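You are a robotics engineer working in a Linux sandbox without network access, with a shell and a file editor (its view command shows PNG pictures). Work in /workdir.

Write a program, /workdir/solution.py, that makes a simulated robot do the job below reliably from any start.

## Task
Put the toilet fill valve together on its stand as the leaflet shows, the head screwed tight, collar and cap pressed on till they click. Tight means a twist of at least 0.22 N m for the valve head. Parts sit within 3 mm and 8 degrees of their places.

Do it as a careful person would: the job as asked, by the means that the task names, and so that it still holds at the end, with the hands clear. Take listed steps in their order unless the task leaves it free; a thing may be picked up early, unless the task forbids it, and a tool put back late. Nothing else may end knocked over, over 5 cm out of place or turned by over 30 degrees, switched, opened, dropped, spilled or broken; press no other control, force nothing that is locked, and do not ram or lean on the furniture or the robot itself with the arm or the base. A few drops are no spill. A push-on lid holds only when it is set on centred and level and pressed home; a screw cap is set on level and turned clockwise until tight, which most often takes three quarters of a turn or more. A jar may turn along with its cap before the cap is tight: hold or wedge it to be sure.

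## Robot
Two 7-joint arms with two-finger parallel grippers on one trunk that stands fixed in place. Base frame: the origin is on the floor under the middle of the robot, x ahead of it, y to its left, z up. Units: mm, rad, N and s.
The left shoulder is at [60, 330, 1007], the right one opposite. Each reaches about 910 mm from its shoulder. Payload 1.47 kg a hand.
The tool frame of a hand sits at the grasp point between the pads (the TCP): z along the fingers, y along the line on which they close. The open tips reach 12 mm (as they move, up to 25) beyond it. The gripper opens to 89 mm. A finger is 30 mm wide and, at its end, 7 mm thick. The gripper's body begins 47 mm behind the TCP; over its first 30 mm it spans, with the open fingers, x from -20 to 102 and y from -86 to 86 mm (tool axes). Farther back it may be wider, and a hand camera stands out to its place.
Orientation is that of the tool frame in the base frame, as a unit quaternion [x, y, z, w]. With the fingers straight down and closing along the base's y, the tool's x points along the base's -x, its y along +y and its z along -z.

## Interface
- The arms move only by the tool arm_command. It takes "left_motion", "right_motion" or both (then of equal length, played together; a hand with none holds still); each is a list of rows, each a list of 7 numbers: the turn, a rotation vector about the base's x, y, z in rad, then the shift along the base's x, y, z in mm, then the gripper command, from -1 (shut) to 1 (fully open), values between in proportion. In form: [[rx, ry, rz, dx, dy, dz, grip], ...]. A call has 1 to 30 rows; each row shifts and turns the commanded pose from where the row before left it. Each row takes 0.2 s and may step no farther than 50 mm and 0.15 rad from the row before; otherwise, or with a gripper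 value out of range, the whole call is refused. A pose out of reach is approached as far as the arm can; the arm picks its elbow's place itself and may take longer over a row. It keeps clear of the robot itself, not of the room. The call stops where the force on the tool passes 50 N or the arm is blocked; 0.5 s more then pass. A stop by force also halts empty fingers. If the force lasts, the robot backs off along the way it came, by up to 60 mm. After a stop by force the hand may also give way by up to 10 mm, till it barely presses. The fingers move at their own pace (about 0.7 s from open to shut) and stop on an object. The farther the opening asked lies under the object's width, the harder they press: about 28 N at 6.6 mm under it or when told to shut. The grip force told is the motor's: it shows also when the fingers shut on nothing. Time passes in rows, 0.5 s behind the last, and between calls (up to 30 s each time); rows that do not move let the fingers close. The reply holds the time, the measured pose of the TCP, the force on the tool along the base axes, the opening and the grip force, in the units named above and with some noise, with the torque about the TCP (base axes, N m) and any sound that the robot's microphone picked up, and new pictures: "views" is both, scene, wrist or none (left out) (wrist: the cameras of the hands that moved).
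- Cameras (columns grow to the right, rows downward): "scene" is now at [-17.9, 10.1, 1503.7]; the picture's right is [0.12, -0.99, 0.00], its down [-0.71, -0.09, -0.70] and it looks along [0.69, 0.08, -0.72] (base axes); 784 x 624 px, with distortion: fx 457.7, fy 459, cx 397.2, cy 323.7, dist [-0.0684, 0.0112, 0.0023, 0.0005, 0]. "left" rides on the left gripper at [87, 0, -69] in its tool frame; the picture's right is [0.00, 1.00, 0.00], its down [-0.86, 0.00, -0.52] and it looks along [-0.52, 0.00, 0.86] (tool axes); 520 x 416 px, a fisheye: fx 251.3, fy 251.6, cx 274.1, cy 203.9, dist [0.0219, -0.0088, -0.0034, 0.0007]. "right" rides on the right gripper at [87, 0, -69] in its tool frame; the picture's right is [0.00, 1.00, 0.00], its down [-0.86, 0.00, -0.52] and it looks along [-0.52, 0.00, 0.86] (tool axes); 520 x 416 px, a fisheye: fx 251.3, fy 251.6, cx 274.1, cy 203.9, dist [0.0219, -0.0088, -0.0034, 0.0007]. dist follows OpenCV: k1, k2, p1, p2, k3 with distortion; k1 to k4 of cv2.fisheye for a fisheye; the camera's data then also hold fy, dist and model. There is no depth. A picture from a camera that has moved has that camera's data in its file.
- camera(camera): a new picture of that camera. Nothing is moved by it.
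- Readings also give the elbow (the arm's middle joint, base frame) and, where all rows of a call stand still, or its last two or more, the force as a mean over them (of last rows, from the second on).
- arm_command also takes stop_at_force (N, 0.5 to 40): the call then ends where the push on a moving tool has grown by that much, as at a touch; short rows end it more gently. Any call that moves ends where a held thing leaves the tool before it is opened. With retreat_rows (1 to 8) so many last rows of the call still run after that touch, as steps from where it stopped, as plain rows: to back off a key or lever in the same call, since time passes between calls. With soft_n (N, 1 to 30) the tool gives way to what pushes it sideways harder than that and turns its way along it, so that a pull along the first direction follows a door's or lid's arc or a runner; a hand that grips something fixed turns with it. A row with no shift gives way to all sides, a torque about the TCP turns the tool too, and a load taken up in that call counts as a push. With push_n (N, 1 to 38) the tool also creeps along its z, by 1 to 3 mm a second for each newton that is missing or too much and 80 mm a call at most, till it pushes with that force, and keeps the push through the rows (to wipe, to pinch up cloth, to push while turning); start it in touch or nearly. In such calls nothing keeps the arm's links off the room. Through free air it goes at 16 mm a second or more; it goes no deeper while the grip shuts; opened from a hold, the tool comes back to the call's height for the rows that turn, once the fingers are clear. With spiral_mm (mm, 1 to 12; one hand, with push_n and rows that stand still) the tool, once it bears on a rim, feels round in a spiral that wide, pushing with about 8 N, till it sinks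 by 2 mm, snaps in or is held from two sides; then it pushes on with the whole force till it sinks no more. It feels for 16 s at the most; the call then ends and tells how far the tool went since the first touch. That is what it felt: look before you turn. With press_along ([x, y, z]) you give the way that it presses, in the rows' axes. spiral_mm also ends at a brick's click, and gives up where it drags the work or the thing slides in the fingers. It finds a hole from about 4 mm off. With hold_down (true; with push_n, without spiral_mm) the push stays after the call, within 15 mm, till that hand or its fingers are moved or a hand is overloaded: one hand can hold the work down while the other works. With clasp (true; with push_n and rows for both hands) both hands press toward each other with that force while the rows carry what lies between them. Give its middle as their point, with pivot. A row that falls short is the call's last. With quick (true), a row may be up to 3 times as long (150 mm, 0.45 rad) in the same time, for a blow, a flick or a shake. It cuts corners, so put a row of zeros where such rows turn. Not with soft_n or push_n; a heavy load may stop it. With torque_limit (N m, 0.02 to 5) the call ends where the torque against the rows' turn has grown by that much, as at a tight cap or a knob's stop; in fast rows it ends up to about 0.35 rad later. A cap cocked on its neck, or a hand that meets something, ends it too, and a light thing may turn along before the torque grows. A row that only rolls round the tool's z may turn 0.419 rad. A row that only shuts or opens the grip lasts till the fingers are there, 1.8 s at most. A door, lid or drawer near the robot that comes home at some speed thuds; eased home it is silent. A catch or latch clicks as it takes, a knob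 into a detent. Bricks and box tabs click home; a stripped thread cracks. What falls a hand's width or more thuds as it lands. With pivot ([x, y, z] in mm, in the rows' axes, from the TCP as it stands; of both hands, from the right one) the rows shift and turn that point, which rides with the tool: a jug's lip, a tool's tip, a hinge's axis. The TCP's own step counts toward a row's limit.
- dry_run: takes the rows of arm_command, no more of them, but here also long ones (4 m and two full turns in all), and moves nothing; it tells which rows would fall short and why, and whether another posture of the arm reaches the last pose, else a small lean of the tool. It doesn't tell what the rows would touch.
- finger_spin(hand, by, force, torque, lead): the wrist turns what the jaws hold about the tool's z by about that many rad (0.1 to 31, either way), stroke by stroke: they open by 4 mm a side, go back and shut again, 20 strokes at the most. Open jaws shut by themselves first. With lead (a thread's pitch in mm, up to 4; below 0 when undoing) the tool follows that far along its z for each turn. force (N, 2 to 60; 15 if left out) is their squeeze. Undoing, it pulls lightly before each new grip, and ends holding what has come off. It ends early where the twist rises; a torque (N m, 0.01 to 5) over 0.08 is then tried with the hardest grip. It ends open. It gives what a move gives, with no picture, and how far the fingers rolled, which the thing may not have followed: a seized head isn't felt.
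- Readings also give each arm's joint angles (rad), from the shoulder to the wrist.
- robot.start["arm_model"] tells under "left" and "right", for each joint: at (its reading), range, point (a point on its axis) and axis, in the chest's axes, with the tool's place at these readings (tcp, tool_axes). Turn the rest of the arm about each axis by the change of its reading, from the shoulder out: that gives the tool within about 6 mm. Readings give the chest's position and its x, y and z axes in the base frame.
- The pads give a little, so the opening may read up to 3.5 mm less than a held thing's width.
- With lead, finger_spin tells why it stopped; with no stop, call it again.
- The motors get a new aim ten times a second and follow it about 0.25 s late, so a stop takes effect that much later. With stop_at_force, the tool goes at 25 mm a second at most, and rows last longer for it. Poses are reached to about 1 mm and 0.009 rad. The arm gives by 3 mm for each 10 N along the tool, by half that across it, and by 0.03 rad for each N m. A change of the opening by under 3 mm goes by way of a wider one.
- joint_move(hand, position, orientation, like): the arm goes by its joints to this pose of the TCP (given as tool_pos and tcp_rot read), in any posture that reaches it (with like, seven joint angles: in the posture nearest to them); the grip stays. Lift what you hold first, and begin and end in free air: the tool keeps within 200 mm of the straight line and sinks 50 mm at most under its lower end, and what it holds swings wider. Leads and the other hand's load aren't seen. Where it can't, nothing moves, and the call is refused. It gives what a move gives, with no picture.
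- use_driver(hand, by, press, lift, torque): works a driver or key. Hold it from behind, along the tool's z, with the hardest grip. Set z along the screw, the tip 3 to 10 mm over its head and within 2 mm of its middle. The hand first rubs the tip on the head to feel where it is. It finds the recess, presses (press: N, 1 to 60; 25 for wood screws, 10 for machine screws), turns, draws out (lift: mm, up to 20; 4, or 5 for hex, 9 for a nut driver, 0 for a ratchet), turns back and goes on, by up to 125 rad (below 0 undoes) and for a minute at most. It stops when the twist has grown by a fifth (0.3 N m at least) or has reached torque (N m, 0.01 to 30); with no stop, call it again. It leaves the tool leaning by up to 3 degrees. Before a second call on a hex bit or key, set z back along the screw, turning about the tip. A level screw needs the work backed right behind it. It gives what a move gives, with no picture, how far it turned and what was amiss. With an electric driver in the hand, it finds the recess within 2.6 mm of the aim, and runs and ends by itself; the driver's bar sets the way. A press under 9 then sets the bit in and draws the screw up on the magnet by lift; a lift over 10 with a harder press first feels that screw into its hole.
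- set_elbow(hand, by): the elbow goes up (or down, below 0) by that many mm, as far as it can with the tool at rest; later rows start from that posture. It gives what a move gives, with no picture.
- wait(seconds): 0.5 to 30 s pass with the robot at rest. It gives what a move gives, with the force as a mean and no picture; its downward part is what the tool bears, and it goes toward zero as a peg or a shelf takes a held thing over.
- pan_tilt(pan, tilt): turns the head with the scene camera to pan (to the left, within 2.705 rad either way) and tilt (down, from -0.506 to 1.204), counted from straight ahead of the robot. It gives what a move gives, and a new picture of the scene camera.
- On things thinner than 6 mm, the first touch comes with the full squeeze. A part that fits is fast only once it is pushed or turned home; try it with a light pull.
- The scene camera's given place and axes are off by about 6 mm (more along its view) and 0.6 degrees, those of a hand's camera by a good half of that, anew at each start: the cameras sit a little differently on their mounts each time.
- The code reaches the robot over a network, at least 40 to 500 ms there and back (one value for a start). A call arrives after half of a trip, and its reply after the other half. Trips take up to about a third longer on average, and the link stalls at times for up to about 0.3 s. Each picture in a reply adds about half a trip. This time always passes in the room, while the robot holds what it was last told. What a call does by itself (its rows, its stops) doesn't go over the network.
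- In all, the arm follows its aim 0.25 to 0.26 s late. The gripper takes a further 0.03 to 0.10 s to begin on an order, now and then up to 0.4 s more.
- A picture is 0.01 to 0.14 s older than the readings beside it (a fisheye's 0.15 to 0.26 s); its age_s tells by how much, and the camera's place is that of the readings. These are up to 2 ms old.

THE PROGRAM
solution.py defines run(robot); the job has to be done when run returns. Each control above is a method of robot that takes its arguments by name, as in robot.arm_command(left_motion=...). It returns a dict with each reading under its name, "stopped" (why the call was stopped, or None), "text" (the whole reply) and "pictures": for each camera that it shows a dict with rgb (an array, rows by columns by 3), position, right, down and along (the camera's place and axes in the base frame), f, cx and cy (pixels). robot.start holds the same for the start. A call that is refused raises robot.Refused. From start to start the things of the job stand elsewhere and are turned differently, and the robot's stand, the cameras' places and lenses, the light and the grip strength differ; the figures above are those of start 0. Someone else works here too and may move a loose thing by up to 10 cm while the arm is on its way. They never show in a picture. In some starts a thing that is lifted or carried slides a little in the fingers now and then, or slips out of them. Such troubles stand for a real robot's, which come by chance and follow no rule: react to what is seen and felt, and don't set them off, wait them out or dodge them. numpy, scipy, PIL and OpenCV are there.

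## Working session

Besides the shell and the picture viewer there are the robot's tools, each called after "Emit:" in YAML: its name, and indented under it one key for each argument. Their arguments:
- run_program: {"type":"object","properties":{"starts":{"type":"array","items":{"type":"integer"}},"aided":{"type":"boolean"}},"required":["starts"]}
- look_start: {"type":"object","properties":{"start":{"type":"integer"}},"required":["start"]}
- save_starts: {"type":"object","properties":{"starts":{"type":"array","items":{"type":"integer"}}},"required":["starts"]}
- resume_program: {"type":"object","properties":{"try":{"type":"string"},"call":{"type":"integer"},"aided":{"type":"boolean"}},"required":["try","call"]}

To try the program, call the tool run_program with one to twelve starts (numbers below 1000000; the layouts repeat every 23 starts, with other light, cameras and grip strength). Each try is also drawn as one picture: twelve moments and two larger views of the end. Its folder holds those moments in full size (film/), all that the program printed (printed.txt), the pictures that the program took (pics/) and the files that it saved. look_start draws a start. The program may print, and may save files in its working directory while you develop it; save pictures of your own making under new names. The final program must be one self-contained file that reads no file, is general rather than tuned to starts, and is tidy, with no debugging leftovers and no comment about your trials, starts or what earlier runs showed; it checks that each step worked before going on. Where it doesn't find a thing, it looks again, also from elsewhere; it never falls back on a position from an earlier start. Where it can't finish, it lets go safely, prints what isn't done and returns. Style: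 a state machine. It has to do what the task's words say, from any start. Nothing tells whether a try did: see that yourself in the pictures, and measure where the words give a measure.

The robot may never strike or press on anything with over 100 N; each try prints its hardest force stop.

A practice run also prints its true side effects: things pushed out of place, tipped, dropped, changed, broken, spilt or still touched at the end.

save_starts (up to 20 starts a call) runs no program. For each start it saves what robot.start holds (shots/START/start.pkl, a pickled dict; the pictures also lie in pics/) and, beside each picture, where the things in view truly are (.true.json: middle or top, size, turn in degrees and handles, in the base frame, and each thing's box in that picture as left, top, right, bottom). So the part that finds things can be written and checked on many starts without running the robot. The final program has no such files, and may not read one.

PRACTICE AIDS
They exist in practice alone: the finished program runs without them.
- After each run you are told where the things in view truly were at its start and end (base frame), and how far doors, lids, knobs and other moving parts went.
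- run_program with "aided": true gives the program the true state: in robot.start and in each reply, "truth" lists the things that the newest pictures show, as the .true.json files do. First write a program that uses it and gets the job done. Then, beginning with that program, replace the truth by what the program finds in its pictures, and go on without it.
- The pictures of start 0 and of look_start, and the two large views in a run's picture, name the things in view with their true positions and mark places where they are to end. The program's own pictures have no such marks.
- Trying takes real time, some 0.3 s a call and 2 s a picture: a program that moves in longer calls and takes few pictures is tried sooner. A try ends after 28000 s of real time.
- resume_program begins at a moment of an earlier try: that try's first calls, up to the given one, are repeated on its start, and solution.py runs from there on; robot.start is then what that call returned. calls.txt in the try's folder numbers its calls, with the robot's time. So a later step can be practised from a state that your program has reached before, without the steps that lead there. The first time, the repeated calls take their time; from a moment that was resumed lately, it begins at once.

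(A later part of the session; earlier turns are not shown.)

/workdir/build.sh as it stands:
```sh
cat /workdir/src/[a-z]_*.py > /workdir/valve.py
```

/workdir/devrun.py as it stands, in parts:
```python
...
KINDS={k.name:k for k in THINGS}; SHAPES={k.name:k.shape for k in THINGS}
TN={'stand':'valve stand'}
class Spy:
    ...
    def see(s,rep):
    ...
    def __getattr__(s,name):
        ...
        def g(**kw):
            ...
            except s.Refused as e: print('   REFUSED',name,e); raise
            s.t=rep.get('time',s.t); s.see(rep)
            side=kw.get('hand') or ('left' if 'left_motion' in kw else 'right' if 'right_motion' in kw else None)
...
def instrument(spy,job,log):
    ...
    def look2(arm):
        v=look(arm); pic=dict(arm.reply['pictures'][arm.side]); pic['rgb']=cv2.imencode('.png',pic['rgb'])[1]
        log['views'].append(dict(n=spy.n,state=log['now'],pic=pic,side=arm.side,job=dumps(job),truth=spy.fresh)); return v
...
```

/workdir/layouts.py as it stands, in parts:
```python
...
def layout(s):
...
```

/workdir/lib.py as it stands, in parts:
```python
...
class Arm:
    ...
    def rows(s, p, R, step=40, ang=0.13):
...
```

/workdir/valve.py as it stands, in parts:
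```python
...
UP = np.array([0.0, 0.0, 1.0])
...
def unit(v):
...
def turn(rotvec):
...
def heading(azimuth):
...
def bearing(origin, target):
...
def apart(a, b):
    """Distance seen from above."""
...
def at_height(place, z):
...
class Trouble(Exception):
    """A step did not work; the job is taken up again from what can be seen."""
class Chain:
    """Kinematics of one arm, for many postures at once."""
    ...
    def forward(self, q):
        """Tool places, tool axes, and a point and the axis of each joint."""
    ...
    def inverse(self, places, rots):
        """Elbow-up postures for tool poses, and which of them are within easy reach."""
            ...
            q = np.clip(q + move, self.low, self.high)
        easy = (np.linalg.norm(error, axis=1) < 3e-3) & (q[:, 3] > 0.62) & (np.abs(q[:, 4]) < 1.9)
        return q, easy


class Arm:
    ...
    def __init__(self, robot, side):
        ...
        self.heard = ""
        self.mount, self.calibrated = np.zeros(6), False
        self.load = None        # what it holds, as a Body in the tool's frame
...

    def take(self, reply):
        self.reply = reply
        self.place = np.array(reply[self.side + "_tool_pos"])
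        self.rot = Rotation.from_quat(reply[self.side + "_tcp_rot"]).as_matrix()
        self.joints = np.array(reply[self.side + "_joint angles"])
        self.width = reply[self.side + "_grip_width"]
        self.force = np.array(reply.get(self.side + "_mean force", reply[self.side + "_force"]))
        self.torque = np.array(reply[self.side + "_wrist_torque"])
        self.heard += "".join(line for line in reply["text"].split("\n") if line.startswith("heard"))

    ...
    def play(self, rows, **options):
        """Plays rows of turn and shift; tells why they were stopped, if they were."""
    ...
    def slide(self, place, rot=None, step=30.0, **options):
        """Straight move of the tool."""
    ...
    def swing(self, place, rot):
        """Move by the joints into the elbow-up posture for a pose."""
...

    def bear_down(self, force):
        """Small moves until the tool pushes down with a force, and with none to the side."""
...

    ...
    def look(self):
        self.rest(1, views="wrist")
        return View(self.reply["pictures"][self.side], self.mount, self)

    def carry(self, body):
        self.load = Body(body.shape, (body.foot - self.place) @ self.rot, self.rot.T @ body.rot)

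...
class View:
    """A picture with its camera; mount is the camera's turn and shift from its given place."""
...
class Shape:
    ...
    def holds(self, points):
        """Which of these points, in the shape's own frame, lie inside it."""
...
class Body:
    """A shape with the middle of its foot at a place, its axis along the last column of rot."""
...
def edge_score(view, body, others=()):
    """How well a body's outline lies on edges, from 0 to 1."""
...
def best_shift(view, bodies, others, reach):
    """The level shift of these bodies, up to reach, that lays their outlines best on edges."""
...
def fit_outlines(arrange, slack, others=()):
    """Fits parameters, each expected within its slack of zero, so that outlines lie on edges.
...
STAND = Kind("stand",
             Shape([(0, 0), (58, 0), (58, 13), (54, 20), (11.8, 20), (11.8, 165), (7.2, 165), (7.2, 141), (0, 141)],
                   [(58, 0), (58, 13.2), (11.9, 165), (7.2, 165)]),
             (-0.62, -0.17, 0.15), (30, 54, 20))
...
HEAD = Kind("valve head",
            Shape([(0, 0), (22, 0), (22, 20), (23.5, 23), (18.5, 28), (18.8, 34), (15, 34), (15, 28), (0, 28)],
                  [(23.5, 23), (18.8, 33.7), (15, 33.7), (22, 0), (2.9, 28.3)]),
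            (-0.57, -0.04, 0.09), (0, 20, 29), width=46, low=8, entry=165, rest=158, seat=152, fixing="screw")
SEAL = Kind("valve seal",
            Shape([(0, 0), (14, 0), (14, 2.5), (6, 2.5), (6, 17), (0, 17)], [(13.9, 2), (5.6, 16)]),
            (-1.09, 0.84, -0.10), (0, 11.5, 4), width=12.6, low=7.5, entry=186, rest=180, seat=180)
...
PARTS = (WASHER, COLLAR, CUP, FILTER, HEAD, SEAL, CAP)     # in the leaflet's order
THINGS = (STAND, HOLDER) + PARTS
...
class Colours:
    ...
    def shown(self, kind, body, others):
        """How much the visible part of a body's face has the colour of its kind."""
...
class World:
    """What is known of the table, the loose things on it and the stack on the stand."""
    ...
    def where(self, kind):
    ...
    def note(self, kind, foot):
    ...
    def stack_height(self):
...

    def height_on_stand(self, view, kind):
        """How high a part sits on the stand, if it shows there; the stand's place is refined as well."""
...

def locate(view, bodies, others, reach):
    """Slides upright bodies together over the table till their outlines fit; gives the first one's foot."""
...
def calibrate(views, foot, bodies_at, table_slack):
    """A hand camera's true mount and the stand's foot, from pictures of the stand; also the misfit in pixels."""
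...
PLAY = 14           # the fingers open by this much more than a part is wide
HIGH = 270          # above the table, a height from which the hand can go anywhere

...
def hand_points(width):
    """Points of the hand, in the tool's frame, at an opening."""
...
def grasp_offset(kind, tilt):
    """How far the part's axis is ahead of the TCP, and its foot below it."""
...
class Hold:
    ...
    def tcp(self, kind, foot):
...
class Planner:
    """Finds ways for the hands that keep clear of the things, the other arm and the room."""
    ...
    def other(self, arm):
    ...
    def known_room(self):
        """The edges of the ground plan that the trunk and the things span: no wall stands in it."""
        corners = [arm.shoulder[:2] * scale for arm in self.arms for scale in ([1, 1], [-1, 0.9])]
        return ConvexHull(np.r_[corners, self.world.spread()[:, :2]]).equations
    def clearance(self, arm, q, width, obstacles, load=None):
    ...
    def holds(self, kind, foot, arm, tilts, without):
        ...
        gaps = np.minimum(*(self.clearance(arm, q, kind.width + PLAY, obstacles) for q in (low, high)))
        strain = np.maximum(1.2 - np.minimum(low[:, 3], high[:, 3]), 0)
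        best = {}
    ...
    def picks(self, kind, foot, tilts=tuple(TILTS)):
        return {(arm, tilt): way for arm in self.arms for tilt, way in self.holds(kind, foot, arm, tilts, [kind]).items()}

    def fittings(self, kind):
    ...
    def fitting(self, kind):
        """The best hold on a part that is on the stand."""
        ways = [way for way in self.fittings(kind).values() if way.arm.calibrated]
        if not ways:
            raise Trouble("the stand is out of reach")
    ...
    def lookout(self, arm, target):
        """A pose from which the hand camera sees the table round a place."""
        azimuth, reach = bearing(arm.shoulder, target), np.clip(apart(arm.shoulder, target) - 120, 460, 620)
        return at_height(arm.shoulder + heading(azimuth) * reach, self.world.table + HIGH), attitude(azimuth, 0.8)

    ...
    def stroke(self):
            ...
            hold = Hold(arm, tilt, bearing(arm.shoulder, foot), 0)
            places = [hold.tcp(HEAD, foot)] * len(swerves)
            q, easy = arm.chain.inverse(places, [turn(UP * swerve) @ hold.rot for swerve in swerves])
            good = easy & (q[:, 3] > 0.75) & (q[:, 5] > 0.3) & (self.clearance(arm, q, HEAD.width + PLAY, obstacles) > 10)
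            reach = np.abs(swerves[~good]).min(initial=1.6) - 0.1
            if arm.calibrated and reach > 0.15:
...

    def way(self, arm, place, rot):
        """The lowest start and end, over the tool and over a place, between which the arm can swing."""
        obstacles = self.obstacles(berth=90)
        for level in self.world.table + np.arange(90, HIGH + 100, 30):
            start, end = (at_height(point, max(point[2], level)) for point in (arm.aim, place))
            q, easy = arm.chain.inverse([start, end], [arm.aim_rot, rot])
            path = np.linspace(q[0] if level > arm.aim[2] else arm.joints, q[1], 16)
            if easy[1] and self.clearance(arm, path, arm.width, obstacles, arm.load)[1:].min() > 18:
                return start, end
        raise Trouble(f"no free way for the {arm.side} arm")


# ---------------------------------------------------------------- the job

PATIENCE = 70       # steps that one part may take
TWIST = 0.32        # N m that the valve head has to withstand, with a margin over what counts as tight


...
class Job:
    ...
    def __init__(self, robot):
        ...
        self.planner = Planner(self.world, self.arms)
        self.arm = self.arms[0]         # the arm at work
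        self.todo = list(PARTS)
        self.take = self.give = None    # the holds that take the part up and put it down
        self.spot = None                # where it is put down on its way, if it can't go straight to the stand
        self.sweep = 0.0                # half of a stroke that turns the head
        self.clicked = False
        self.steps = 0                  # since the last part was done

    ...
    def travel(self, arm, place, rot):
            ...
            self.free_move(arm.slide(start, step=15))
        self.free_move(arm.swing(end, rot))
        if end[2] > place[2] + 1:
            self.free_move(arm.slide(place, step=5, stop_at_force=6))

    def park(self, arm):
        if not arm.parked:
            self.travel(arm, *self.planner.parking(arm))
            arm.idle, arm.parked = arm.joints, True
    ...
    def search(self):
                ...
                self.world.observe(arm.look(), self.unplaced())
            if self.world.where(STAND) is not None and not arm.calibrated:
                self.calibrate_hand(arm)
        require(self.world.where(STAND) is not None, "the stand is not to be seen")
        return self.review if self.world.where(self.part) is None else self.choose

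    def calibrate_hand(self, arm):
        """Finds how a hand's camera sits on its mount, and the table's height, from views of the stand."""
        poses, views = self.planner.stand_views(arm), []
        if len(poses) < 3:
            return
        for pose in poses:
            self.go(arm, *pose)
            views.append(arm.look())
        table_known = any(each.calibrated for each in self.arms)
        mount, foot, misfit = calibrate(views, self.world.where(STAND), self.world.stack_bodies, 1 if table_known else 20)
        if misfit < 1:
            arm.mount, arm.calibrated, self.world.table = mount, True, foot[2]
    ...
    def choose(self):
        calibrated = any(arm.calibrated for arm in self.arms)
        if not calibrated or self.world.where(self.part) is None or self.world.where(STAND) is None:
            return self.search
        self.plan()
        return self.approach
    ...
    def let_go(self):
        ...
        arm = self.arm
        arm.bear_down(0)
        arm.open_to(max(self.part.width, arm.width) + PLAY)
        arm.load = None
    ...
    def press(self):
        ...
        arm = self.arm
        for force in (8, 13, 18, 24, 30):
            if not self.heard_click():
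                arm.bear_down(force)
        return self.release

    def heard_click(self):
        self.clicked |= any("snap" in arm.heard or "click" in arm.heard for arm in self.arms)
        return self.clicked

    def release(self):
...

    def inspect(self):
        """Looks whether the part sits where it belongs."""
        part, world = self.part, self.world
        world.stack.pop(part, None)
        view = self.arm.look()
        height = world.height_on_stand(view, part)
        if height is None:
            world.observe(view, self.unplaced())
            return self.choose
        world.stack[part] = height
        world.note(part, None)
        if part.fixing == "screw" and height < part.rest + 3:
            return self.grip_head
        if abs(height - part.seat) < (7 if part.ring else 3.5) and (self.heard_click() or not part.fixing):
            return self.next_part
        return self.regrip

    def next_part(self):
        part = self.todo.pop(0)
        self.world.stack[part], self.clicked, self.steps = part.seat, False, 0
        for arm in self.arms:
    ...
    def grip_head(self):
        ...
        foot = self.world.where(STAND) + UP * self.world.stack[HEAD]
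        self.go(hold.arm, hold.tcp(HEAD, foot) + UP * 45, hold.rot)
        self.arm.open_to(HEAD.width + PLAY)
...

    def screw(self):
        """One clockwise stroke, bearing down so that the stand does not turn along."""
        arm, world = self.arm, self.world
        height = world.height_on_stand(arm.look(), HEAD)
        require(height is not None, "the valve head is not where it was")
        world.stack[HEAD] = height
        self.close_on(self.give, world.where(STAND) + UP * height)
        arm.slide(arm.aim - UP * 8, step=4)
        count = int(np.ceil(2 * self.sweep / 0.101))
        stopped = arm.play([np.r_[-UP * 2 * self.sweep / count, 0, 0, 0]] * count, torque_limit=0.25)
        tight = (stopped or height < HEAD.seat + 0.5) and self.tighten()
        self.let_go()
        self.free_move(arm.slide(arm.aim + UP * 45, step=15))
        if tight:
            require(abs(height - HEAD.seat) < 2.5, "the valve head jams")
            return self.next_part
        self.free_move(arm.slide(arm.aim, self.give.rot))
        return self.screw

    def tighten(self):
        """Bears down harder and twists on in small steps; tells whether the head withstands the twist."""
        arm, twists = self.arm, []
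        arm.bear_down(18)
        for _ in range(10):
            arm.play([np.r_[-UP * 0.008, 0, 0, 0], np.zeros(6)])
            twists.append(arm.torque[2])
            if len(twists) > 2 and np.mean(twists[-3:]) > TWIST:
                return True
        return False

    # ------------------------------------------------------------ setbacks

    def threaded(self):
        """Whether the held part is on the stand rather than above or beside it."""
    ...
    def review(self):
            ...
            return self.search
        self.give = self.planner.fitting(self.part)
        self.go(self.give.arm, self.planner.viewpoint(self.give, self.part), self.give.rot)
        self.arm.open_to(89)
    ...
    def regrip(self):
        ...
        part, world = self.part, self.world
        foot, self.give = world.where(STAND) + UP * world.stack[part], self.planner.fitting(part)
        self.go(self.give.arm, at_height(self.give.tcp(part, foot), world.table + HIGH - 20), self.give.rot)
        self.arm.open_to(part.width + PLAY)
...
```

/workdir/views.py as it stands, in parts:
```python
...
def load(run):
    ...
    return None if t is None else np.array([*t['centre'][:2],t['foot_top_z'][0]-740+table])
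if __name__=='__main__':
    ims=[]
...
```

```bash
cd /workdir; python - <<'E'
def sub(p,*pairs):
    s=open(p).read()
    for a,b in pairs:
        assert s.count(a)==1,(p,a,s.count(a))
        s=s.replace(a,b)
    open(p,'w').write(s)
def between(p,a,b,new):
    s=open(p).read(); i=s.index(a); j=s.index(b,i); open(p,'w').write(s[:i]+new+s[j:])
open('ed.py','w').write('''def sub(p,*pairs):
    s=open(p).read()
    for a,b in pairs:
        assert s.count(a)==1,(p,a,s.count(a))
        s=s.replace(a,b)
    open(p,'w').write(s)
def between(p,a,b,new):
    s=open(p).read(); i=s.index(a); j=s.index(b,i) if b else len(s); open(p,'w').write(s[:i]+new+s[j:])
A,B,C,D,E,F,G=('/workdir/src/'+n+'.py' for n in 'a_base b_arm c_view d_things e_world f_plan g_job'.split())
''')
from ed import *
between(B,"    def bear_down","    def carry(",'''    def relax(self):
        """Takes the load off the tool."""
        self.slide(self.place)

    def bear_down(self, force):
        """Small moves until the tool pushes down with a force, and with little to the side."""
        for _ in range(6):
            self.rest()
            excess = self.force - UP * force
            if abs(excess[2]) < 1 + force / 15 and np.hypot(*excess[:2]) < 2.5 + force / 10:
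                return
            self.slide(self.aim + np.clip(excess * [0.35, 0.35, 0.9], -8, 8))

    def twist(self, angle, step, **options):
        """Turns the tool about the upright through the TCP, clockwise from above."""
        count = int(np.ceil(abs(angle) / step))
        return self.play([np.r_[-UP * angle / count, 0, 0, 0]] * count, **options)

    def rest(self):
        self.take(self.robot.wait(seconds=0.5))

    def open_to(self, width):
        self.grip = float(np.clip(width / 44.5 - 1, -1, 1))
        self.play([np.zeros(6)])

    def look(self):
        self.rest()
        return View(self.robot.camera(camera=self.side)["pictures"][self.side], self.mount, self)

''')
sub(B,("self.mount, self.calibrated = np.zeros(6), False","self.mount, self.calibrated, self.calibrations = np.zeros(6), False, 0"),
 ("(q[:, 3] > 0.62) & (np.abs(q[:, 4]) < 1.9)","(q[:, 3] > 0.62) & (q[:, 3] < 3.08) & (np.abs(q[:, 4]) < 1.9)"))
between(E,"    def height_on_stand","def locate(",'''    def height_on_stand(self, view, kind, low, high):
        """How high, between two heights, a part sits on the stand if it shows there; refines the stand's place too."""
        colours, foot = self.colours(view), self.where(STAND)

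        def bodies(shift, height):
            stack = {**self.stack, kind: height}
            return [Body(each.shape, foot + shift + UP * z) for each, z in {STAND: 0, **stack}.items()]

        shift = best_shift(view, bodies(0, low)[:-1], bodies(0, low)[-1:], 6)
        scores = {}
        for height in np.arange(low, high + 0.1, 1.5):
            *below, part = bodies(shift, height)
            scores[height] = colours.shown(kind, part, below) * edge_score(view, part, below)
        height = max(scores, key=scores.get)
        if scores[height] < 0.12:
            return None
        values, _ = fit_outlines(lambda v: [(view, bodies(shift + [*v[:2], 0], height + v[2]))], [3, 3, 1.5])
        self.note(STAND, foot + shift + [*values[:2], 0])
        return float(np.clip(height + values[2], low, high))


''')
sub(F,('''that the trunk and the things span: no wall stands in it."""
        corners = [arm.shoulder[:2] * scale for arm in self.arms for scale in ([1, 1], [-1, 0.9])]''',
'''that the robot and the things span: no wall stands in it."""
        corners = [arm.shoulder[:2] - [behind, 0] for arm in self.arms for behind in (0, 200)]'''),
("strain = np.maximum(1.2 - np.minimum(low[:, 3], high[:, 3]), 0)","strain = np.maximum(np.maximum(abs(low[:, 3] - 2), abs(high[:, 3] - 2)) - 0.8, 0)"),
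('''return {(arm, tilt): way for arm in self.arms
                for tilt, way in self.holds(kind, seat''','''return {(arm, tilt): way for arm in self.arms if arm.calibrated
                for tilt, way in self.holds(kind, seat'''),
('''        ways = [way for way in self.fittings(kind).values() if way.arm.calibrated]
''','''        ways = self.fittings(kind).values()
'''),
('''        azimuth, reach = bearing(arm.shoulder, target), np.clip(apart(arm.shoulder, target) - 120, 460, 620)
''','''        azimuth, reach = bearing(arm.shoulder, target), np.clip(apart(arm.shoulder, target) - 120, 480, 620)
'''))
between(F,"    def way(",None,'''    def way(self, arm, place, rot):
        """A start and an end, over the tool and over a place, between which the arm can swing: low, but clear."""
        obstacles, options = self.obstacles(berth=90), []
        for level in self.world.table + np.arange(90, HIGH + 100, 30):
            start, end = (at_height(point, max(point[2], level)) for point in (arm.aim, place))
            q, easy = arm.chain.inverse([start, end], [arm.aim_rot, rot])
            path = np.linspace(q[0] if level > arm.aim[2] else arm.joints, q[1], 16)
            gap = self.clearance(arm, path, arm.width, obstacles, arm.load)[1:].min()
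            if easy[1] and gap > 18:
                return start, end
            if easy[1] and gap > -20 and level > self.world.table + self.world.stack_height() + 45:
                options.append((gap, start, end))
        if not options:
            raise Trouble(f"no free way for the {arm.side} arm")
        return max(options, key=lambda option: option[0])[1:]
''')
sub(G,('''TWIST = 0.32        # N m that the valve head has to withstand, with a margin over what counts as tight
''','''TWIST = 0.3         # N m that the valve head has to withstand: a margin over what counts as tight
'''),
("        self.clicked = False\n        self.steps","        self.felt = None                # the height at which the part was let go on the stand\n        self.steps"),
('''        self.free_move(arm.swing(end, rot))
''','''        try:
            self.free_move(arm.swing(end, rot))
        except self.robot.Refused:
            end = at_height(end, max(end[2], arm.aim[2], self.world.table + HIGH))
            self.free_move(arm.slide(at_height(arm.aim, end[2]), step=15))
            self.free_move(arm.slide(end, rot, step=20))
'''),
('''            if self.world.where(STAND) is not None and not arm.calibrated:
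                self.calibrate_hand(arm)
''','''            if self.needs_calibration(arm):
                self.calibrate_hand(arm)
'''),
('''    def calibrate_hand(self, arm):''','''    def needs_calibration(self, arm):
        wanted = not arm.calibrated and arm.calibrations < 4 and self.world.where(STAND) is not None
        return wanted and len(self.planner.stand_views(arm)) >= 3

    def calibrate_hand(self, arm):'''),
('''        poses, views = self.planner.stand_views(arm), []
        if len(poses) < 3:
            return
        for pose in poses:
            self.go(arm, *pose)
            views.append(arm.look())
''','''        views, foot = [], self.world.where(STAND)
        arm.calibrations += 1
        for pose in self.planner.stand_views(arm):
            self.go(arm, *pose)
            views.append(arm.look())
            self.world.observe(views[-1], [STAND])
            if self.world.where(STAND) is None or apart(self.world.where(STAND), foot) > 25:
                return
'''),
("calibrate(views, self.world.where(STAND), self.world.stack_bodies,","calibrate(views, foot, self.world.stack_bodies,"),
("if misfit < 1:","if misfit < 0.7:"),
('''        calibrated = any(arm.calibrated for arm in self.arms)
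        if not calibrated or self.world.where(self.part) is None or self.world.where(STAND) is None:
            return self.search
''','''        if self.world.where(self.part) is None or self.world.where(STAND) is None:
            return self.search
        for arm in self.arms:
            if self.needs_calibration(arm):
                self.calibrate_hand(arm)
                return self.choose
'''),
("        arm.bear_down(0)\n","        arm.relax()\n"),
('''        for force in (8, 13, 18, 24, 30):
            if not self.heard_click():
                arm.bear_down(force)
        return self.release

    def heard_click(self):
        self.clicked |= any("snap" in arm.heard or "click" in arm.heard for arm in self.arms)
        return self.clicked
''','''        for force in (8, 15, 21, 28):
            if not self.clicked():
                arm.bear_down(force)
        return self.release

    def clicked(self):
        return any(sound in arm.heard for arm in self.arms for sound in ("snap", "click"))
'''),
('''        arm = self.arm
        self.let_go()
        viewpoint''','''        arm = self.arm
        self.felt = self.foot_height()
        self.let_go()
        viewpoint'''),
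("self.world.stack[part], self.clicked, self.steps = part.seat, False, 0","self.world.stack[part], self.steps = part.seat, 0"),
('''        foot, self.give = world.where(STAND) + UP * world.stack[part], self.planner.fitting(part)
''','''        height = part.rest if world.stack[part] < part.rest + 4 else world.stack[part]
        foot, self.give = world.where(STAND) + UP * height, self.planner.fitting(part)
'''),
("        self.give = self.planner.fitting(self.part)\n        self.go(","        self.give, self.felt = self.planner.fitting(self.part), None\n        self.go("),
)
between(G,"    def inspect(","    def next_part",'''    def inspect(self):
        """Looks whether the part sits where it belongs."""
        part, world = self.part, self.world
        world.stack.pop(part, None)
        view, height = self.arm.look(), None
        if self.felt is not None and abs(self.felt - part.rest) < 2.5:
            height = world.height_on_stand(view, part, part.rest - 1, part.rest + 1)
        if height is None:
            height = world.height_on_stand(view, part, part.seat, part.entry + 3)
        if height is None:
            world.observe(view, self.unplaced())
            return self.choose
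        world.stack[part] = height
        world.note(part, None)
        if height > part.rest + 2.5 or (part.fixing == "click" and not self.clicked()):
            return self.regrip
        return self.grip_head if part.fixing == "screw" else self.next_part

''')
between(G,"    def screw(","    # ------------------------------------------------------------ setbacks",'''    def screw(self):
        """One clockwise stroke, bearing down so that the stand does not turn along."""
        arm, world = self.arm, self.world
        height = world.height_on_stand(arm.look(), HEAD, max(HEAD.seat, world.stack[HEAD] - 3), world.stack[HEAD] + 1.5)
        require(height is not None, "the valve head is not where it was")
        world.stack[HEAD] = height
        self.close_on(self.give, world.where(STAND) + UP * height)
        arm.slide(arm.aim - UP * 7, step=4)
        stiff = arm.twist(2 * self.sweep, 0.101, torque_limit=0.18)
        if stiff and height > HEAD.seat + 3:
            arm.slide(arm.aim, self.give.rot)
            raise Trouble("the valve head jams")
        tight = stiff and self.tighten()
        self.let_go()
        self.free_move(arm.slide(arm.aim + UP * 45, step=15))
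        if tight:
            return self.next_part
        self.free_move(arm.slide(arm.aim, self.give.rot))
        return self.screw

    def tighten(self):
        """Twists on slowly, with a push that neither the stand nor the fingers slip at; tells whether it held."""
        arm = self.arm
        for push in (9, 12, 6):
            arm.bear_down(push)
            arm.rest()
            if arm.twist(0.1, 0.01, torque_limit=TWIST - min(arm.torque[2], 0)):
                arm.bear_down(push)
                arm.twist(0.08, 0.005, torque_limit=1.4 * TWIST)
                return True
        return False

''')
s=open('devrun.py').read()
s=s.replace('''        v=look(arm); pic=dict(arm.reply['pictures'][arm.side]);''','''        v=look(arm); pic=dict(spy.last['pictures'][arm.side]);''')
s=s.replace("s.t=rep.get('time',s.t); s.see(rep)","s.t=rep.get('time',s.t); s.see(rep); s.last=rep")
s=s.replace("            heard=[","            side=s.side=side or getattr(s,'side',None)\n            heard=[")
open('devrun.py','w').write(s)
E
sh build.sh
cat > fake.py <<'E'
"""kinematic stand-in with truth for perception: finds dead ends of planner and state machine"""
from dev import *
import valve,io,contextlib,collections
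class Refused(Exception): pass
class Fake:
    Refused=Refused
    def __init__(s,layout,seed,moves,drops):
        s.rng=np.random.default_rng(seed); st=pickle.load(open(f'shots/{layout}/start.pkl','rb')); s.start=st
        T=layouts.layout(layout); s.T=T
        s.foot={k:at_height(T['valve stand' if k is STAND else k.name]['centre'],740) for k in THINGS}
        s.rot45=layout in(14,19); s.on={}; s.held=None; s.turned=0; s.heard=''; s.moves=moves; s.drops=drops; s.notes=[]; s.n=0
        s.a={}
        for side in('left','right'):
            c=Chain(st,side); q=np.array(st[side+'_joint angles']); p,R,_,_=c.forward(q[None])
            s.a[side]=dict(c=c,q=q,aim=p[0],R=R[0],p=p[0],w=88.6,F=0)
        s.start={**st,**s.reply(),'pictures':{'scene':'scene'}}; s.worst=(99,''); s.elbow=1e9
    def room(s,p): return p@turn(UP*-np.pi/4) if s.rot45 else p
    def reply(s,stopped=None):
        r=dict(stopped=stopped,text=s.heard); s.heard=''
        for side,a in s.a.items():
            r.update({side+'_tool_pos':a['p'],side+'_tcp_rot':Rotation.from_matrix(a['R']).as_quat(),side+'_joint angles':a['q'],side+'_grip_width':a['w'],side+'_force':UP*a['F'],side+'_wrist_torque':np.zeros(3)})
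        return r
    def free_place(s,k,near,dist):
        for _ in range(200):
            p=near+heading(s.rng.uniform(0,7))*s.rng.uniform(dist/2,dist); r=s.room(p)
            if 525+k.shape.radius<r[0]<850 and -400<r[1]<380 and not(r[0]>790-k.shape.radius and abs(r[1]-s.room(np.array(s.T['leaflet']['centre']))[1])<200) and all(apart(p,f)>k.shape.radius+o.shape.radius+25 for o,f in s.foot.items() if o is not k and o not in s.on): return at_height(p,740)
    def place(s,k): return s.foot[STAND]+UP*s.on[k] if k in s.on else s.foot[k]
    def check(s,side,qs,what):
        a=s.a[side]; tcp,tool,j,_=a['c'].forward(qs); s.elbow=min(s.elbow,s.room(j[:,3])[:,1].min())
        pts=(hand_points(a['w'])@tool.transpose(0,2,1)+tcp[:,None]).reshape(-1,3)
        for k in THINGS:
            if s.held and s.held[0] is k: continue
            f=s.place(k)
            for r,lo,hi in ([(58,0,20),(12,0,165)] if k is STAND else [(6,0,17)] if k is SEAL else [(k.shape.radius,0,k.shape.height)]):
                g=np.maximum(apart(pts,f)-r,np.maximum(pts[:,2]-f[2]-hi,f[2]+lo-pts[:,2])).min()
                if g<-2.5 and g<s.worst[0]: s.worst=(round(g,1),f'{what} {k.name} in {s.state}')
    def joint_move(s,hand,position,orientation,like):
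        a=s.a[hand]; s.n+=1; R=Rotation.from_quat(orientation).as_matrix(); q=np.array(like)
        p,t,_,_=a['c'].forward(q[None])
        if np.linalg.norm(p[0]-position)>3: raise Refused('unreachable')
        s.check(hand,np.linspace(a['q'],q,12),'swing'); a.update(q=q,aim=np.array(position),p=np.array(position),R=R)
        if s.held and s.held[1]==hand:
            s.foot[s.held[0]]=a['p']+R@s.held[2]
            if s.rng.random()<s.drops:
                k=s.held[0]; p=s.free_place(k,s.foot[k],70)
                if p is not None: s.foot[k]=p; s.held=None; a['w']=0; s.notes.append('drop '+k.name.split()[-1])
        if s.rng.random()<s.moves:
            ks=[k for k in PARTS if k not in s.on and not(s.held and s.held[0] is k)]; k=STAND if s.rng.random()<0.5 or not ks else ks[0]
            p=s.free_place(k,s.foot[k],100)
            if p is not None and min(apart(p,x['p']) if x['p'][2]<990 else 999 for x in s.a.values())>(150 if k is STAND else 0): s.foot[k]=p; s.notes.append('move '+k.name.split()[-1])
        return s.reply()
    def wait(s,seconds): s.n+=1; return s.reply()
    def camera(s,camera): s.n+=1; return dict(pictures={camera:camera})
    def arm_command(s,stop_at_force=None,torque_limit=None,**kw):
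        (name,rows),=kw.items(); side=name.split('_')[0]; a=s.a[side]; s.n+=1; stopped=None; poses=[]
        for row in np.array(rows):
            a['aim']=a['aim']+row[3:6]; a['R']=turn(row[:3])@a['R']; a['p']=a['aim'].copy(); a['F']=0
            if s.held and s.held[1]==side:
                k=s.held[0]; f=a['p']+a['R']@s.held[2]; over=apart(f,s.foot[STAND])<6
                floor=740+(s.on.get(k,k.rest) if over else 0)
                if f[2]<floor:
                    a['F']=(floor-f[2])*1.1; a['p'][2]+=floor-f[2]
                    if over and k.fixing=='click' and a['F']>12 and s.on.get(k)!=k.seat: s.heard='heard: snap'; s.on[k]=k.seat
                    if stop_at_force and a['F']>stop_at_force: stopped='force'
                s.foot[k]=a['p']+a['R']@s.held[2]
                if k is HEAD and k in s.on:
                    s.turned=min(19,s.turned-row[2]); s.on[k]=158-6*s.turned/19
                    if torque_limit and s.turned>=19: stopped='torque'
            poses.append((a['p'],a['R']))
            if stopped: a['aim']=a['p'].copy(); a['F']=0; break
        poses=poses[::-3][::-1]; q,easy=a['c'].inverse(*zip(*poses)); p=a['c'].forward(q)[0]
        if np.linalg.norm(p[-1]-a['p'])>3: s.notes.append('SHORT '+s.state); stopped='short'; a['aim']=p[-1].copy(); a['p']=p[-1].copy()
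        s.check(side,q,'slide'); a['q']=q[-1]; w=(rows[-1][6]+1)*44.5
        if s.held and s.held[1]==side:
            k=s.held[0]
            if w>k.width:
                s.held=None; a['w']=w; a['F']=0
                if apart(s.foot[k],s.foot[STAND])<6: s.on.setdefault(k,k.rest)
                else: s.foot[k][2]=740
        else:
            a['w']=w
            for k in PARTS[::-1]:
                if w<1 and np.linalg.norm(s.place(k)+UP*grasp_offset(k,0.85)[1]-a['p'])<16: s.held=(k,side,(s.place(k)-a['p'])@a['R']); a['w']=k.width; break
        return s.reply(stopped)
R=None
class FView:
    def __init__(s,pic,mount=None,arm=None): s.arm=arm
    def sees(s,p):
        if s.arm is None: return True
        d=(p-s.arm.place)@s.arm.rot-[87,0,-69]; c=unit(d)@[-0.52,0,0.86]; down=unit(d)@[-0.86,0,-0.52]
        return c>np.cos(0.85) and down<0.35 and np.linalg.norm(d)<520
valve.View=FView
def observe(w,view,kinds,held=(),rough=False):
    out=[]
    for k in kinds:
        there=k not in R.on and not(R.held and R.held[0] is k)
        if there and view.sees(R.foot[k]): w.note(k,R.foot[k].copy()); out.append(k)
        elif w.where(k) is not None and view.sees(w.where(k)): w.note(k,None)
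    return out
World.observe=observe
World.height_on_stand=lambda w,v,k,lo,hi: float(np.clip(R.on[k],lo,hi)) if k in R.on and lo-2<R.on[k]<hi+2 and apart(w.where(STAND),R.foot[STAND])<6 else None
valve.locate=lambda v,b,o,reach:(R.foot[STAND].copy(),0.9) if apart(b[0].foot,R.foot[STAND])<reach else (b[0].foot,0.1)
valve.fit_held=lambda v,b,*a:(b,0.9)
valve.calibrate=lambda v,f,b,t:(np.zeros(6),R.foot[STAND].copy(),0.2)
def trial(args,verbose=False):
    global R
    R=Fake(*args); job=Job(R); st=job.begin; out=io.StringIO(); n=0
    with contextlib.redirect_stdout(sys.stdout if verbose else out):
        while st:
            R.state=st.__name__; n+=1
            if verbose: print(R.state,job.todo[0].name if job.todo else '',job.arm.side,job.arm.aim,job.world.where(STAND),R.notes[-1:])
            st=job.step(st)
    c=collections.Counter(l[9:60] for l in out.getvalue().split('\n') if l.startswith('Set'))
    return f"{args[:2]} {'ok  ' if not job.todo else 'FAIL '+job.todo[0].name} steps={n} calls={R.n} elbow={R.elbow:.0f} {R.worst if R.worst[0]<0 else ''} {dict(collections.Counter(R.notes)) or ''} {dict(c) or ''}",job
def one(a): return trial(a)[0]
if __name__=='__main__':
    import multiprocessing as mp
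    seed,moves,drops=int(sys.argv[1]),float(sys.argv[2]),float(sys.argv[3])
    if len(sys.argv)>4: print(trial((int(sys.argv[4]),seed*100+int(sys.argv[4]),moves,drops),True)[0])
    else:
        with mp.Pool(2) as p:
            for r in p.imap(one,[(l,seed*100+l,moves,drops) for l in range(23)]): print(r,flush=True)
E
export OMP_NUM_THREADS=1 OPENBLAS_NUM_THREADS=1; time python fake.py 0 0 0
```

```text
(0, 0) FAIL cone washer steps=71 calls=431 elbow=-376   
(1, 1) FAIL cone washer steps=71 calls=419 elbow=-456   
(2, 2) FAIL cone washer steps=71 calls=422 elbow=-370   
(3, 3) FAIL cone washer steps=71 calls=92 elbow=-420   {'no free way for the left arm.': 34}
(4, 4) FAIL cone washer steps=71 calls=400 elbow=-366   
(5, 5) FAIL cone washer steps=71 calls=92 elbow=-393   {'no free way for the left arm.': 34}
(6, 6) FAIL cone washer steps=71 calls=449 elbow=-443   
(7, 7) FAIL cone washer steps=71 calls=420 elbow=-343   
(8, 8) FAIL cone washer steps=71 calls=445 elbow=-361   
(9, 9) FAIL cone washer steps=71 calls=420 elbow=-367   
(10, 10) FAIL cone washer steps=71 calls=83 elbow=-375   {'no free way for the left arm.': 34}
(11, 11) FAIL cone washer steps=71 calls=92 elbow=-423   {'no free way for the left arm.': 34}
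(12, 12) FAIL cone washer steps=71 calls=430 elbow=-495   
(13, 13) FAIL cone washer steps=71 calls=82 elbow=-467   {'no free way for the left arm.': 34}
(14, 14) FAIL cone washer steps=71 calls=441 elbow=-246   
(15, 15) FAIL cone washer steps=71 calls=431 elbow=-373   
(16, 16) FAIL cone washer steps=71 calls=415 elbow=-472   
(17, 17) FAIL cone washer steps=71 calls=428 elbow=-422   
(18, 18) FAIL cone washer steps=71 calls=453 elbow=-367   
(19, 19) FAIL cone washer steps=71 calls=380 elbow=-242   {'no free way for the left arm.': 4}
(20, 20) FAIL cone washer steps=71 calls=429 elbow=-438   
(21, 21) FAIL cone washer steps=71 calls=429 elbow=-481   
(22, 22) FAIL cone washer steps=71 calls=417 elbow=-358   
real	2m43.483s
user	5m2.371s
sys	0m4.832s
```

```bash
cd /workdir; export OMP_NUM_THREADS=1 OPENBLAS_NUM_THREADS=1; sed -i 's/down<0.35/down<0.6/' fake.py; cat > why.py <<'E'
from fake import *
way=Planner.way
def w2(P,arm,place,rot):
    try: return way(P,arm,place,rot)
    except Trouble:
        obstacles=P.obstacles(berth=90)
        print('from',arm.aim,'to',place,arm.joints,'stand',P.world.where(STAND),P.other(arm).aim)
        for level in P.world.table+np.arange(90,HIGH+100,90):
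            start,end=(at_height(p,max(p[2],level)) for p in (arm.aim,place))
            q,easy=arm.chain.inverse([start,end],[arm.aim_rot,rot])
            path=np.linspace(q[0] if level>arm.aim[2] else arm.joints,q[1],16)
            print(level,easy,q[1],P.clearance(arm,path,arm.width,obstacles,arm.load).round()[::3],P.clearance(arm,path,arm.width,obstacles[:1],arm.load).round()[::3])
        sys.exit()
Planner.way=w2
seed=int(sys.argv[1]); l=int(sys.argv[4])
trial((l,seed*100+l,float(sys.argv[2]),float(sys.argv[3])),True)
E
python why.py 0 0 0 3 | tail -7;  python why.py 0 0 0 19 | tail -6
```

```text
lower valve cap right [698.33 -34.47 952.58] [708. -30. 740.] []
press valve cap right [698.33 -34.47 949.08] [708. -30. 740.] []
release valve cap right [698.33 -34.47 935.51] [708. -30. 740.] []
inspect valve cap right [607.57 -76.46 977.78] [708. -30. 740.] []
next_part valve cap right [607.57 -76.46 977.78] [708. -30. 740.] []
finish  right [607.57 -76.46 977.78] [708. -30. 740.] []
The fill valve is put together.
search cone washer left [ 392.77   73.65 1150.  ] [ 570. -443.  740.] []
from [ 562.03 -383.53  960.  ] to [ 518.46 -412.28  960.  ] [ 0.89  1.18  0.    0.63  0.89  0.6  -1.11] stand [ 570. -443.  740.] [ 362.21 -621.76 1150.  ]
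830.0 [ True  True] [ 1.09  1.18  0.    0.63 -0.89  0.6   1.11] [36. 16.  8.  8. 16. 36.] [218. 209. 201. 191. 177. 161.]
920.0 [ True  True] [ 1.09  1.18  0.    0.63 -0.89  0.6   1.11] [36. 16.  8.  8. 16. 36.] [218. 209. 201. 191. 177. 161.]
1010.0 [False False] [ 1.1   1.2   0.    0.48 -0.77  0.7   0.96] [86. 66. 58. 58. 66. 86.] [200. 188. 182. 171. 154. 130.]
1100.0 [False False] [ 1.11  1.04  0.    0.54 -0.68  0.77  0.85] [169. 151. 143. 138. 116.  92.] [185. 175. 160. 138. 116.  92.]
```

```bash
cd /workdir; export OMP_NUM_THREADS=1 OPENBLAS_NUM_THREADS=1; python - <<'E'
from ed import *
sub(F,("gap > -20 and level > self.world.table + self.world.stack_height() + 45:","gap > -20 and min(start[2], end[2]) > self.world.table + self.world.stack_height() + 30:"))
E
sh build.sh; time python fake.py 0 0 0
```

```text
(0, 0) ok   steps=76 calls=379 elbow=-376   
(1, 1) ok   steps=76 calls=365 elbow=-456   
(2, 2) ok   steps=76 calls=367 elbow=-370   
(3, 3) ok   steps=77 calls=391 elbow=-420   
(4, 4) FAIL valve head steps=110 calls=336 elbow=-366   {'no free way for the left arm.': 16}
(5, 5) ok   steps=79 calls=379 elbow=-393  {'SHORT approach': 1} {'the right arm was stopped: short.': 1}
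(6, 6) FAIL valve head steps=114 calls=389 elbow=-443   {'no free way for the right arm.': 16}
(7, 7) ok   steps=76 calls=367 elbow=-343   
(8, 8) ok   steps=76 calls=377 elbow=-361   
(9, 9) ok   steps=80 calls=381 elbow=-367  {'SHORT approach': 1} {'the left arm was stopped: short.': 1}
(10, 10) ok   steps=76 calls=362 elbow=-375   
(11, 11) ok   steps=76 calls=377 elbow=-423   
(12, 12) ok   steps=84 calls=428 elbow=-495   
(13, 13) FAIL valve head steps=110 calls=338 elbow=-467   {'no free way for the right arm.': 16}
(14, 14) ok   steps=80 calls=397 elbow=-262   
(15, 15) ok   steps=76 calls=379 elbow=-373   
(16, 16) ok   steps=81 calls=414 elbow=-472   
(17, 17) ok   steps=77 calls=388 elbow=-422   
(18, 18) ok   steps=76 calls=365 elbow=-367   
(19, 19) ok   steps=76 calls=368 elbow=-263   
(20, 20) ok   steps=76 calls=376 elbow=-438   
(21, 21) ok   steps=79 calls=381 elbow=-481  {'SHORT approach': 1} {'the right arm was stopped: short.': 1}
(22, 22) ok   steps=76 calls=365 elbow=-358   
real	2m14.122s
user	4m14.552s
sys	0m5.308s
```

```bash
cd /workdir; export OMP_NUM_THREADS=1 OPENBLAS_NUM_THREADS=1; python why.py 0 0 0 4 | tail -6;  python why.py 0 0 0 13 | tail -6; python fake.py 0 0 0 5 | grep -B3 -A5 Setback
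```

```text
grip_head valve head right [610.21  25.31 959.56] [698.  82. 740.] []
from [ 469.66  237.7  1150.  ] to [698.    82.   974.16] [ 0.22 -0.16  0.    1.69  0.    1.61 -0.  ] stand [698.  82. 740.] [ 475.46 -269.22 1150.  ]
830.0 [ True False] [0.37 0.94 0.   0.62 0.   1.59 0.  ] [243. 206. 172. 135.  87.  30.] [310. 284. 265. 241. 211. 188.]
920.0 [ True False] [0.37 0.94 0.   0.62 0.   1.59 0.  ] [243. 206. 172. 135.  87.  30.] [310. 284. 265. 241. 211. 188.]
1010.0 [ True False] [0.37 1.04 0.   0.34 0.   1.76 0.  ] [243. 216. 191. 160. 116.  63.] [310. 284. 264. 248. 217. 190.]
1100.0 [ True False] [0.37 0.75 0.   0.64 0.   1.7  0.  ] [243. 223. 207. 190. 167. 136.] [310. 286. 265. 247. 231. 206.]
grip_head valve head right [ 600.47 -123.58  956.87] [704. -84. 740.] []
from [ 600.47 -123.58  956.87] to [704.   -84.   974.16] [ 0.37  0.21  0.    2.51 -0.   -0.68  0.  ] stand [704. -84. 740.] [ 478.39  291.96 1150.  ]
830.0 [ True False] [ 0.37  1.06  0.    0.4  -0.    1.68 -0.  ] [  2. -16. -21. -15.   0.  21.] [221. 260. 247. 223. 214. 212.]
920.0 [ True False] [ 0.37  1.06  0.    0.4  -0.    1.68 -0.  ] [  2. -16. -21. -15.   0.  21.] [221. 260. 247. 223. 214. 212.]
1010.0 [ True False] [ 0.37  1.05  0.    0.31 -0.    1.77 -0.  ] [55. 46. 42. 43. 46. 52.] [274. 272. 232. 215. 212. 213.]
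1100.0 [ True False] [ 0.37  0.77  0.    0.61 -0.    1.72 -0.  ] [145. 141. 136. 130. 126. 123.] [265. 254. 241. 229. 227. 228.]
next_part valve head right [662.   -14.   968.46] [662. -14. 740.] []
choose valve seal right [662.   -14.   968.46] [662. -14. 740.] []
approach valve seal right [662.   -14.   968.46] [662. -14. 740.] []
Setback: the right arm was stopped: short.
recover valve seal right [ 658.33  -15.93 1008.32] [662. -14. 740.] ['SHORT approach']
choose valve seal right [ 658.33  -15.93 1008.32] [662. -14. 740.] ['SHORT approach']
approach valve seal right [ 658.33  -15.93 1008.32] [662. -14. 740.] ['SHORT approach']
grasp valve seal right [ 692.45 -123.81  940.  ] [662. -14. 740.] ['SHORT approach']
offer valve seal right [ 692.45 -123.81  825.53] [662. -14. 740.] ['SHORT approach']
```

```bash
cd /workdir; export OMP_NUM_THREADS=1 OPENBLAS_NUM_THREADS=1; python - <<'E'
from ed import *
between(F,"    def way(",None,'''    def ladder(self, arm, place, rot):
        """For each of a row of levels, the highest place within reach over a place, and the posture there."""
        levels = np.maximum(self.world.table + np.arange(60, HIGH + 100, 30), place[2])
        places = np.array([at_height(place, level) for level in (place[2], *levels)])
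        q, easy = arm.chain.inverse(places, [rot] * len(places))
        rungs = np.maximum.accumulate(np.arange(len(places)) * easy)[1:]
        return zip(places[rungs], q[rungs])

    def way(self, arm, place, rot):
        """A start and an end, over the tool and over a place, between which the arm can swing: low, but clear."""
        obstacles, options = self.obstacles(berth=90), []
        for (start, first), (end, last) in zip(self.ladder(arm, arm.aim, arm.aim_rot), self.ladder(arm, place, rot)):
            path = np.linspace(first if start[2] > arm.aim[2] else arm.joints, last, 16)[1:]
            gap = self.clearance(arm, path, arm.width, obstacles, arm.load).min()
            if gap > 18:
                return start, end
            options.append((gap, start, end, path))
        _, start, end, path = max(options, key=lambda option: option[0])
        if self.clearance(arm, path, arm.width, self.obstacles(), arm.load).min() < 2:
            raise Trouble(f"no free way for the {arm.side} arm")
        return start, end
''')
sub(F,('''            places = [hold.tcp(HEAD, foot)] * len(swerves)
            q, easy = arm.chain.inverse(places, [turn(UP * swerve) @ hold.rot for swerve in swerves])
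            good = easy & (q[:, 3] > 0.75) & (q[:, 5] > 0.3) & (self.clearance(arm, q, HEAD.width + PLAY, obstacles) > 10)
''','''            rots, good = [turn(UP * swerve) @ hold.rot for swerve in swerves], True
            for lift in (0, LIFT):
                q, easy = arm.chain.inverse([hold.tcp(HEAD, foot) + UP * lift] * len(rots), rots)
                good &= easy & (q[:, 3] > 0.7) & (q[:, 5] > 0.3) & (self.clearance(arm, q, HEAD.width + PLAY, obstacles) > 10)
'''),
("HIGH = 270 ","LIFT = 45           # of the hand between two strokes on the valve head\nHIGH = 270 "))
sub(G,("hold.tcp(HEAD, foot) + UP * 45","hold.tcp(HEAD, foot) + UP * LIFT"),("arm.aim + UP * 45, step=15","arm.aim + UP * LIFT, step=15"))
E
sh build.sh; python fake.py 0 0 0 | grep -v "ok  .*elbow=-[0-9]* *$";  python fake.py 1 0.08 0.1
```

```text
(10, 10) ok   steps=88 calls=375 elbow=-375   {'no free way for the left arm.': 4}multiprocessing.pool.RemoteTraceback: 
"""
Traceback (most recent call last):
  File "/workdir/fake.py", line 115, in one
    def one(a): return trial(a)[0]
                       ~~~~~^^^
  File "/workdir/fake.py", line 112, in trial
    st=job.step(st)
  File "/workdir/valve.py", line 988, in step
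    return state()
  File "/workdir/valve.py", line 1175, in offer
    self.go(arm, self.planner.viewpoint(self.give, self.part), self.give.rot)
    ~~~~~~~^^^^^^^^^^^^^^^^^^^^^^^^^^^^^^^^^^^^^^^^^^^^^^^^^^^^^^^^^^^^^^^^^^
  File "/workdir/valve.py", line 1020, in go
    self.travel(arm, place, rot)
    ~~~~~~~~~~~^^^^^^^^^^^^^^^^^
  File "/workdir/valve.py", line 1005, in travel
    self.free_move(arm.swing(end, rot))
                   ~~~~~~~~~^^^^^^^^^^
  File "/workdir/valve.py", line 158, in swing
    self.take(self.robot.joint_move(hand=self.side, position=place.tolist(), like=q[0].tolist(),
              ~~~~~~~~~~~~~~~~~~~~~^^^^^^^^^^^^^^^^^^^^^^^^^^^^^^^^^^^^^^^^^^^^^^^^^^^^^^^^^^^^^
  File "/workdir/fake.py", line 49, in joint_move
    p=s.free_place(k,s.foot[k],100)
  File "/workdir/fake.py", line 26, in free_place
    if 525+k.shape.radius<r[0]<850 and -400<r[1]<380 and not(r[0]>790-k.shape.radius and abs(r[1]-s.room(np.array(s.T['leaflet']['centre']))[1])<200) and all(apart(p,f)>k.shape.radius+o.shape.radius+25 for o,f in s.foot.items() if o is not k and o not in s.on): return at_height(p,740)
                                                                                                                  ~~~^^^^^^^^^^^
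KeyError: 'leaflet'
"""

The above exception was the direct cause of the following exception:

Traceback (most recent call last):
  File "/workdir/fake.py", line 122, in <module>
    for r in p.imap(one,[(l,seed*100+l,moves,drops) for l in range(23)]): print(r,flush=True)
             ~~~~~~^^^^^^^^^^^^^^^^^^^^^^^^^^^^^^^^^^^^^^^^^^^^^^^^^^^^^
KeyError: 'leaflet'
```

```bash
cd /workdir; export OMP_NUM_THREADS=1 OPENBLAS_NUM_THREADS=1; sed -i "s/s.room(np.array(s.T\['leaflet'\]\['centre'\]))\[1\]/s.room(np.array(s.T.get('leaflet',{'centre':[0,900,0]})['centre']))[1]/" fake.py; python fake.py 0 0 0 10 | grep -B3 -A3 Setback | head -12; python fake.py 1 0.08 0.1 | cut -c1-260
```

```text
begin cone washer left [ 442.5   136.51 1007.52] None []
search cone washer left [ 479.66  349.29 1150.  ] [ 576. -226.  740.] []
Setback: no free way for the left arm.
recover cone washer left [ 558.38 -168.64  960.  ] [ 576. -226.  740.] []
choose cone washer left [ 558.38 -168.64  980.  ] [ 576. -226.  740.] []
Setback: no free way for the left arm.
recover cone washer left [ 558.38 -168.64  980.  ] [ 576. -226.  740.] []
choose cone washer left [ 558.38 -168.64  980.  ] [ 576. -226.  740.] []
Setback: no free way for the left arm.
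recover cone washer left [ 558.38 -168.64  980.  ] [ 576. -226.  740.] []
choose cone washer left [ 558.38 -168.64  980.  ] [ 576. -226.  740.] []
Setback: no free way for the left arm.
(0, 100) ok   steps=79 calls=400 elbow=-376  {'move washer': 1, 'move cup': 1, 'move stand': 2} 
(1, 101) ok   steps=86 calls=415 elbow=-456  {'move washer': 1, 'drop seal': 1, 'move stand': 2} {'the valve seal is not in the fingers as it should b': 1}
(2, 102) ok   steps=85 calls=408 elbow=-370  {'move cup': 2, 'drop cap': 1, 'move stand': 1} {'the valve cap is not in the fingers as it should be': 1}
(3, 103) ok   steps=95 calls=482 elbow=-420  {'move washer': 2, 'drop washer': 1, 'drop cup': 1} {'the cone washer is not in the fingers as it should ': 1, 'the float cup is not in the fingers as it should be': 1}
(4, 104) ok   steps=76 calls=363 elbow=-366  {'move washer': 1} 
(5, 105) ok   steps=76 calls=378 elbow=-393   
(6, 106) FAIL cone washer steps=71 calls=90 elbow=-443  {'move stand': 1, 'move washer': 2} {'the cone washer is out of reach.': 34}
(7, 107) ok   steps=95 calls=514 elbow=-343  {'move stand': 2, 'drop cup': 1} {'the float cup is not in the fingers as it should be': 1}
(8, 108) ok   steps=84 calls=445 elbow=-361  {'move stand': 1, 'move washer': 1, 'move seal': 1} 
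(9, 109) ok   steps=97 calls=495 elbow=-367  {'move stand': 1, 'drop head': 1, 'move cap': 1, 'drop cap': 1} {'the valve head is not in the fingers as it should b': 1, 'the valve cap is not in the fingers as it should be': 1}
(10, 110) FAIL cone washer steps=71 calls=62 elbow=-375  {'move washer': 2} {'no free way for the left arm.': 25}
(11, 111) ok   steps=110 calls=600 elbow=-423  {'move stand': 3, 'drop washer': 2} {'the cone washer is not in the fingers as it should ': 2, 'the stand has been moved out of reach.': 1}
(12, 112) FAIL cone washer steps=71 calls=72 elbow=-495  {'move stand': 1} {'the cone washer is out of reach.': 34}
(13, 113) ok   steps=88 calls=451 elbow=-467  {'move stand': 2, 'move washer': 2, 'drop washer': 1, 'move cup': 1} {'the cone washer is not in the fingers as it should ': 1}
(14, 114) ok   steps=95 calls=452 elbow=-246  {'move washer': 1, 'move stand': 2, 'drop washer': 1, 'drop cup': 1} {'the cone washer is not in the fingers as it should ': 1, 'the float cup is not in the fingers as it should be': 1}
(15, 115) ok   steps=80 calls=405 elbow=-373  {'move stand': 4} 
(16, 116) ok   steps=97 calls=531 elbow=-472  {'move head': 1, 'move stand': 2, 'move seal': 1, 'drop cap': 1} {'the valve cap is not in the fingers as it should be': 1}
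(17, 117) ok   steps=80 calls=413 elbow=-422  {'move washer': 3} 
(18, 118) ok   steps=108 calls=505 elbow=-367  {'move washer': 1, 'drop collar': 4, 'move stand': 2} {'the lock collar is not in the fingers as it should ': 4}
(19, 119) ok   steps=96 calls=443 elbow=-242  {'move washer': 1, 'drop collar': 1, 'move stand': 4, 'drop cap': 1} {'the lock collar is not in the fingers as it should ': 1, 'the valve head is not where it was.': 1, 'the valve cap is not in the fingers as it s
(20, 120) ok   steps=80 calls=409 elbow=-438  {'move stand': 2, 'move seal': 1} 
(21, 121) ok   steps=90 calls=475 elbow=-481  {'move washer': 2, 'move stand': 2, 'move collar': 1, 'drop collar': 1, 'move head': 1} {'the lock collar is not in the fingers as it should ': 1}
(22, 122) ok   steps=86 calls=424 elbow=-358  {'move washer': 1, 'move cup': 1, 'move filter': 1, 'move seal': 1} 
```

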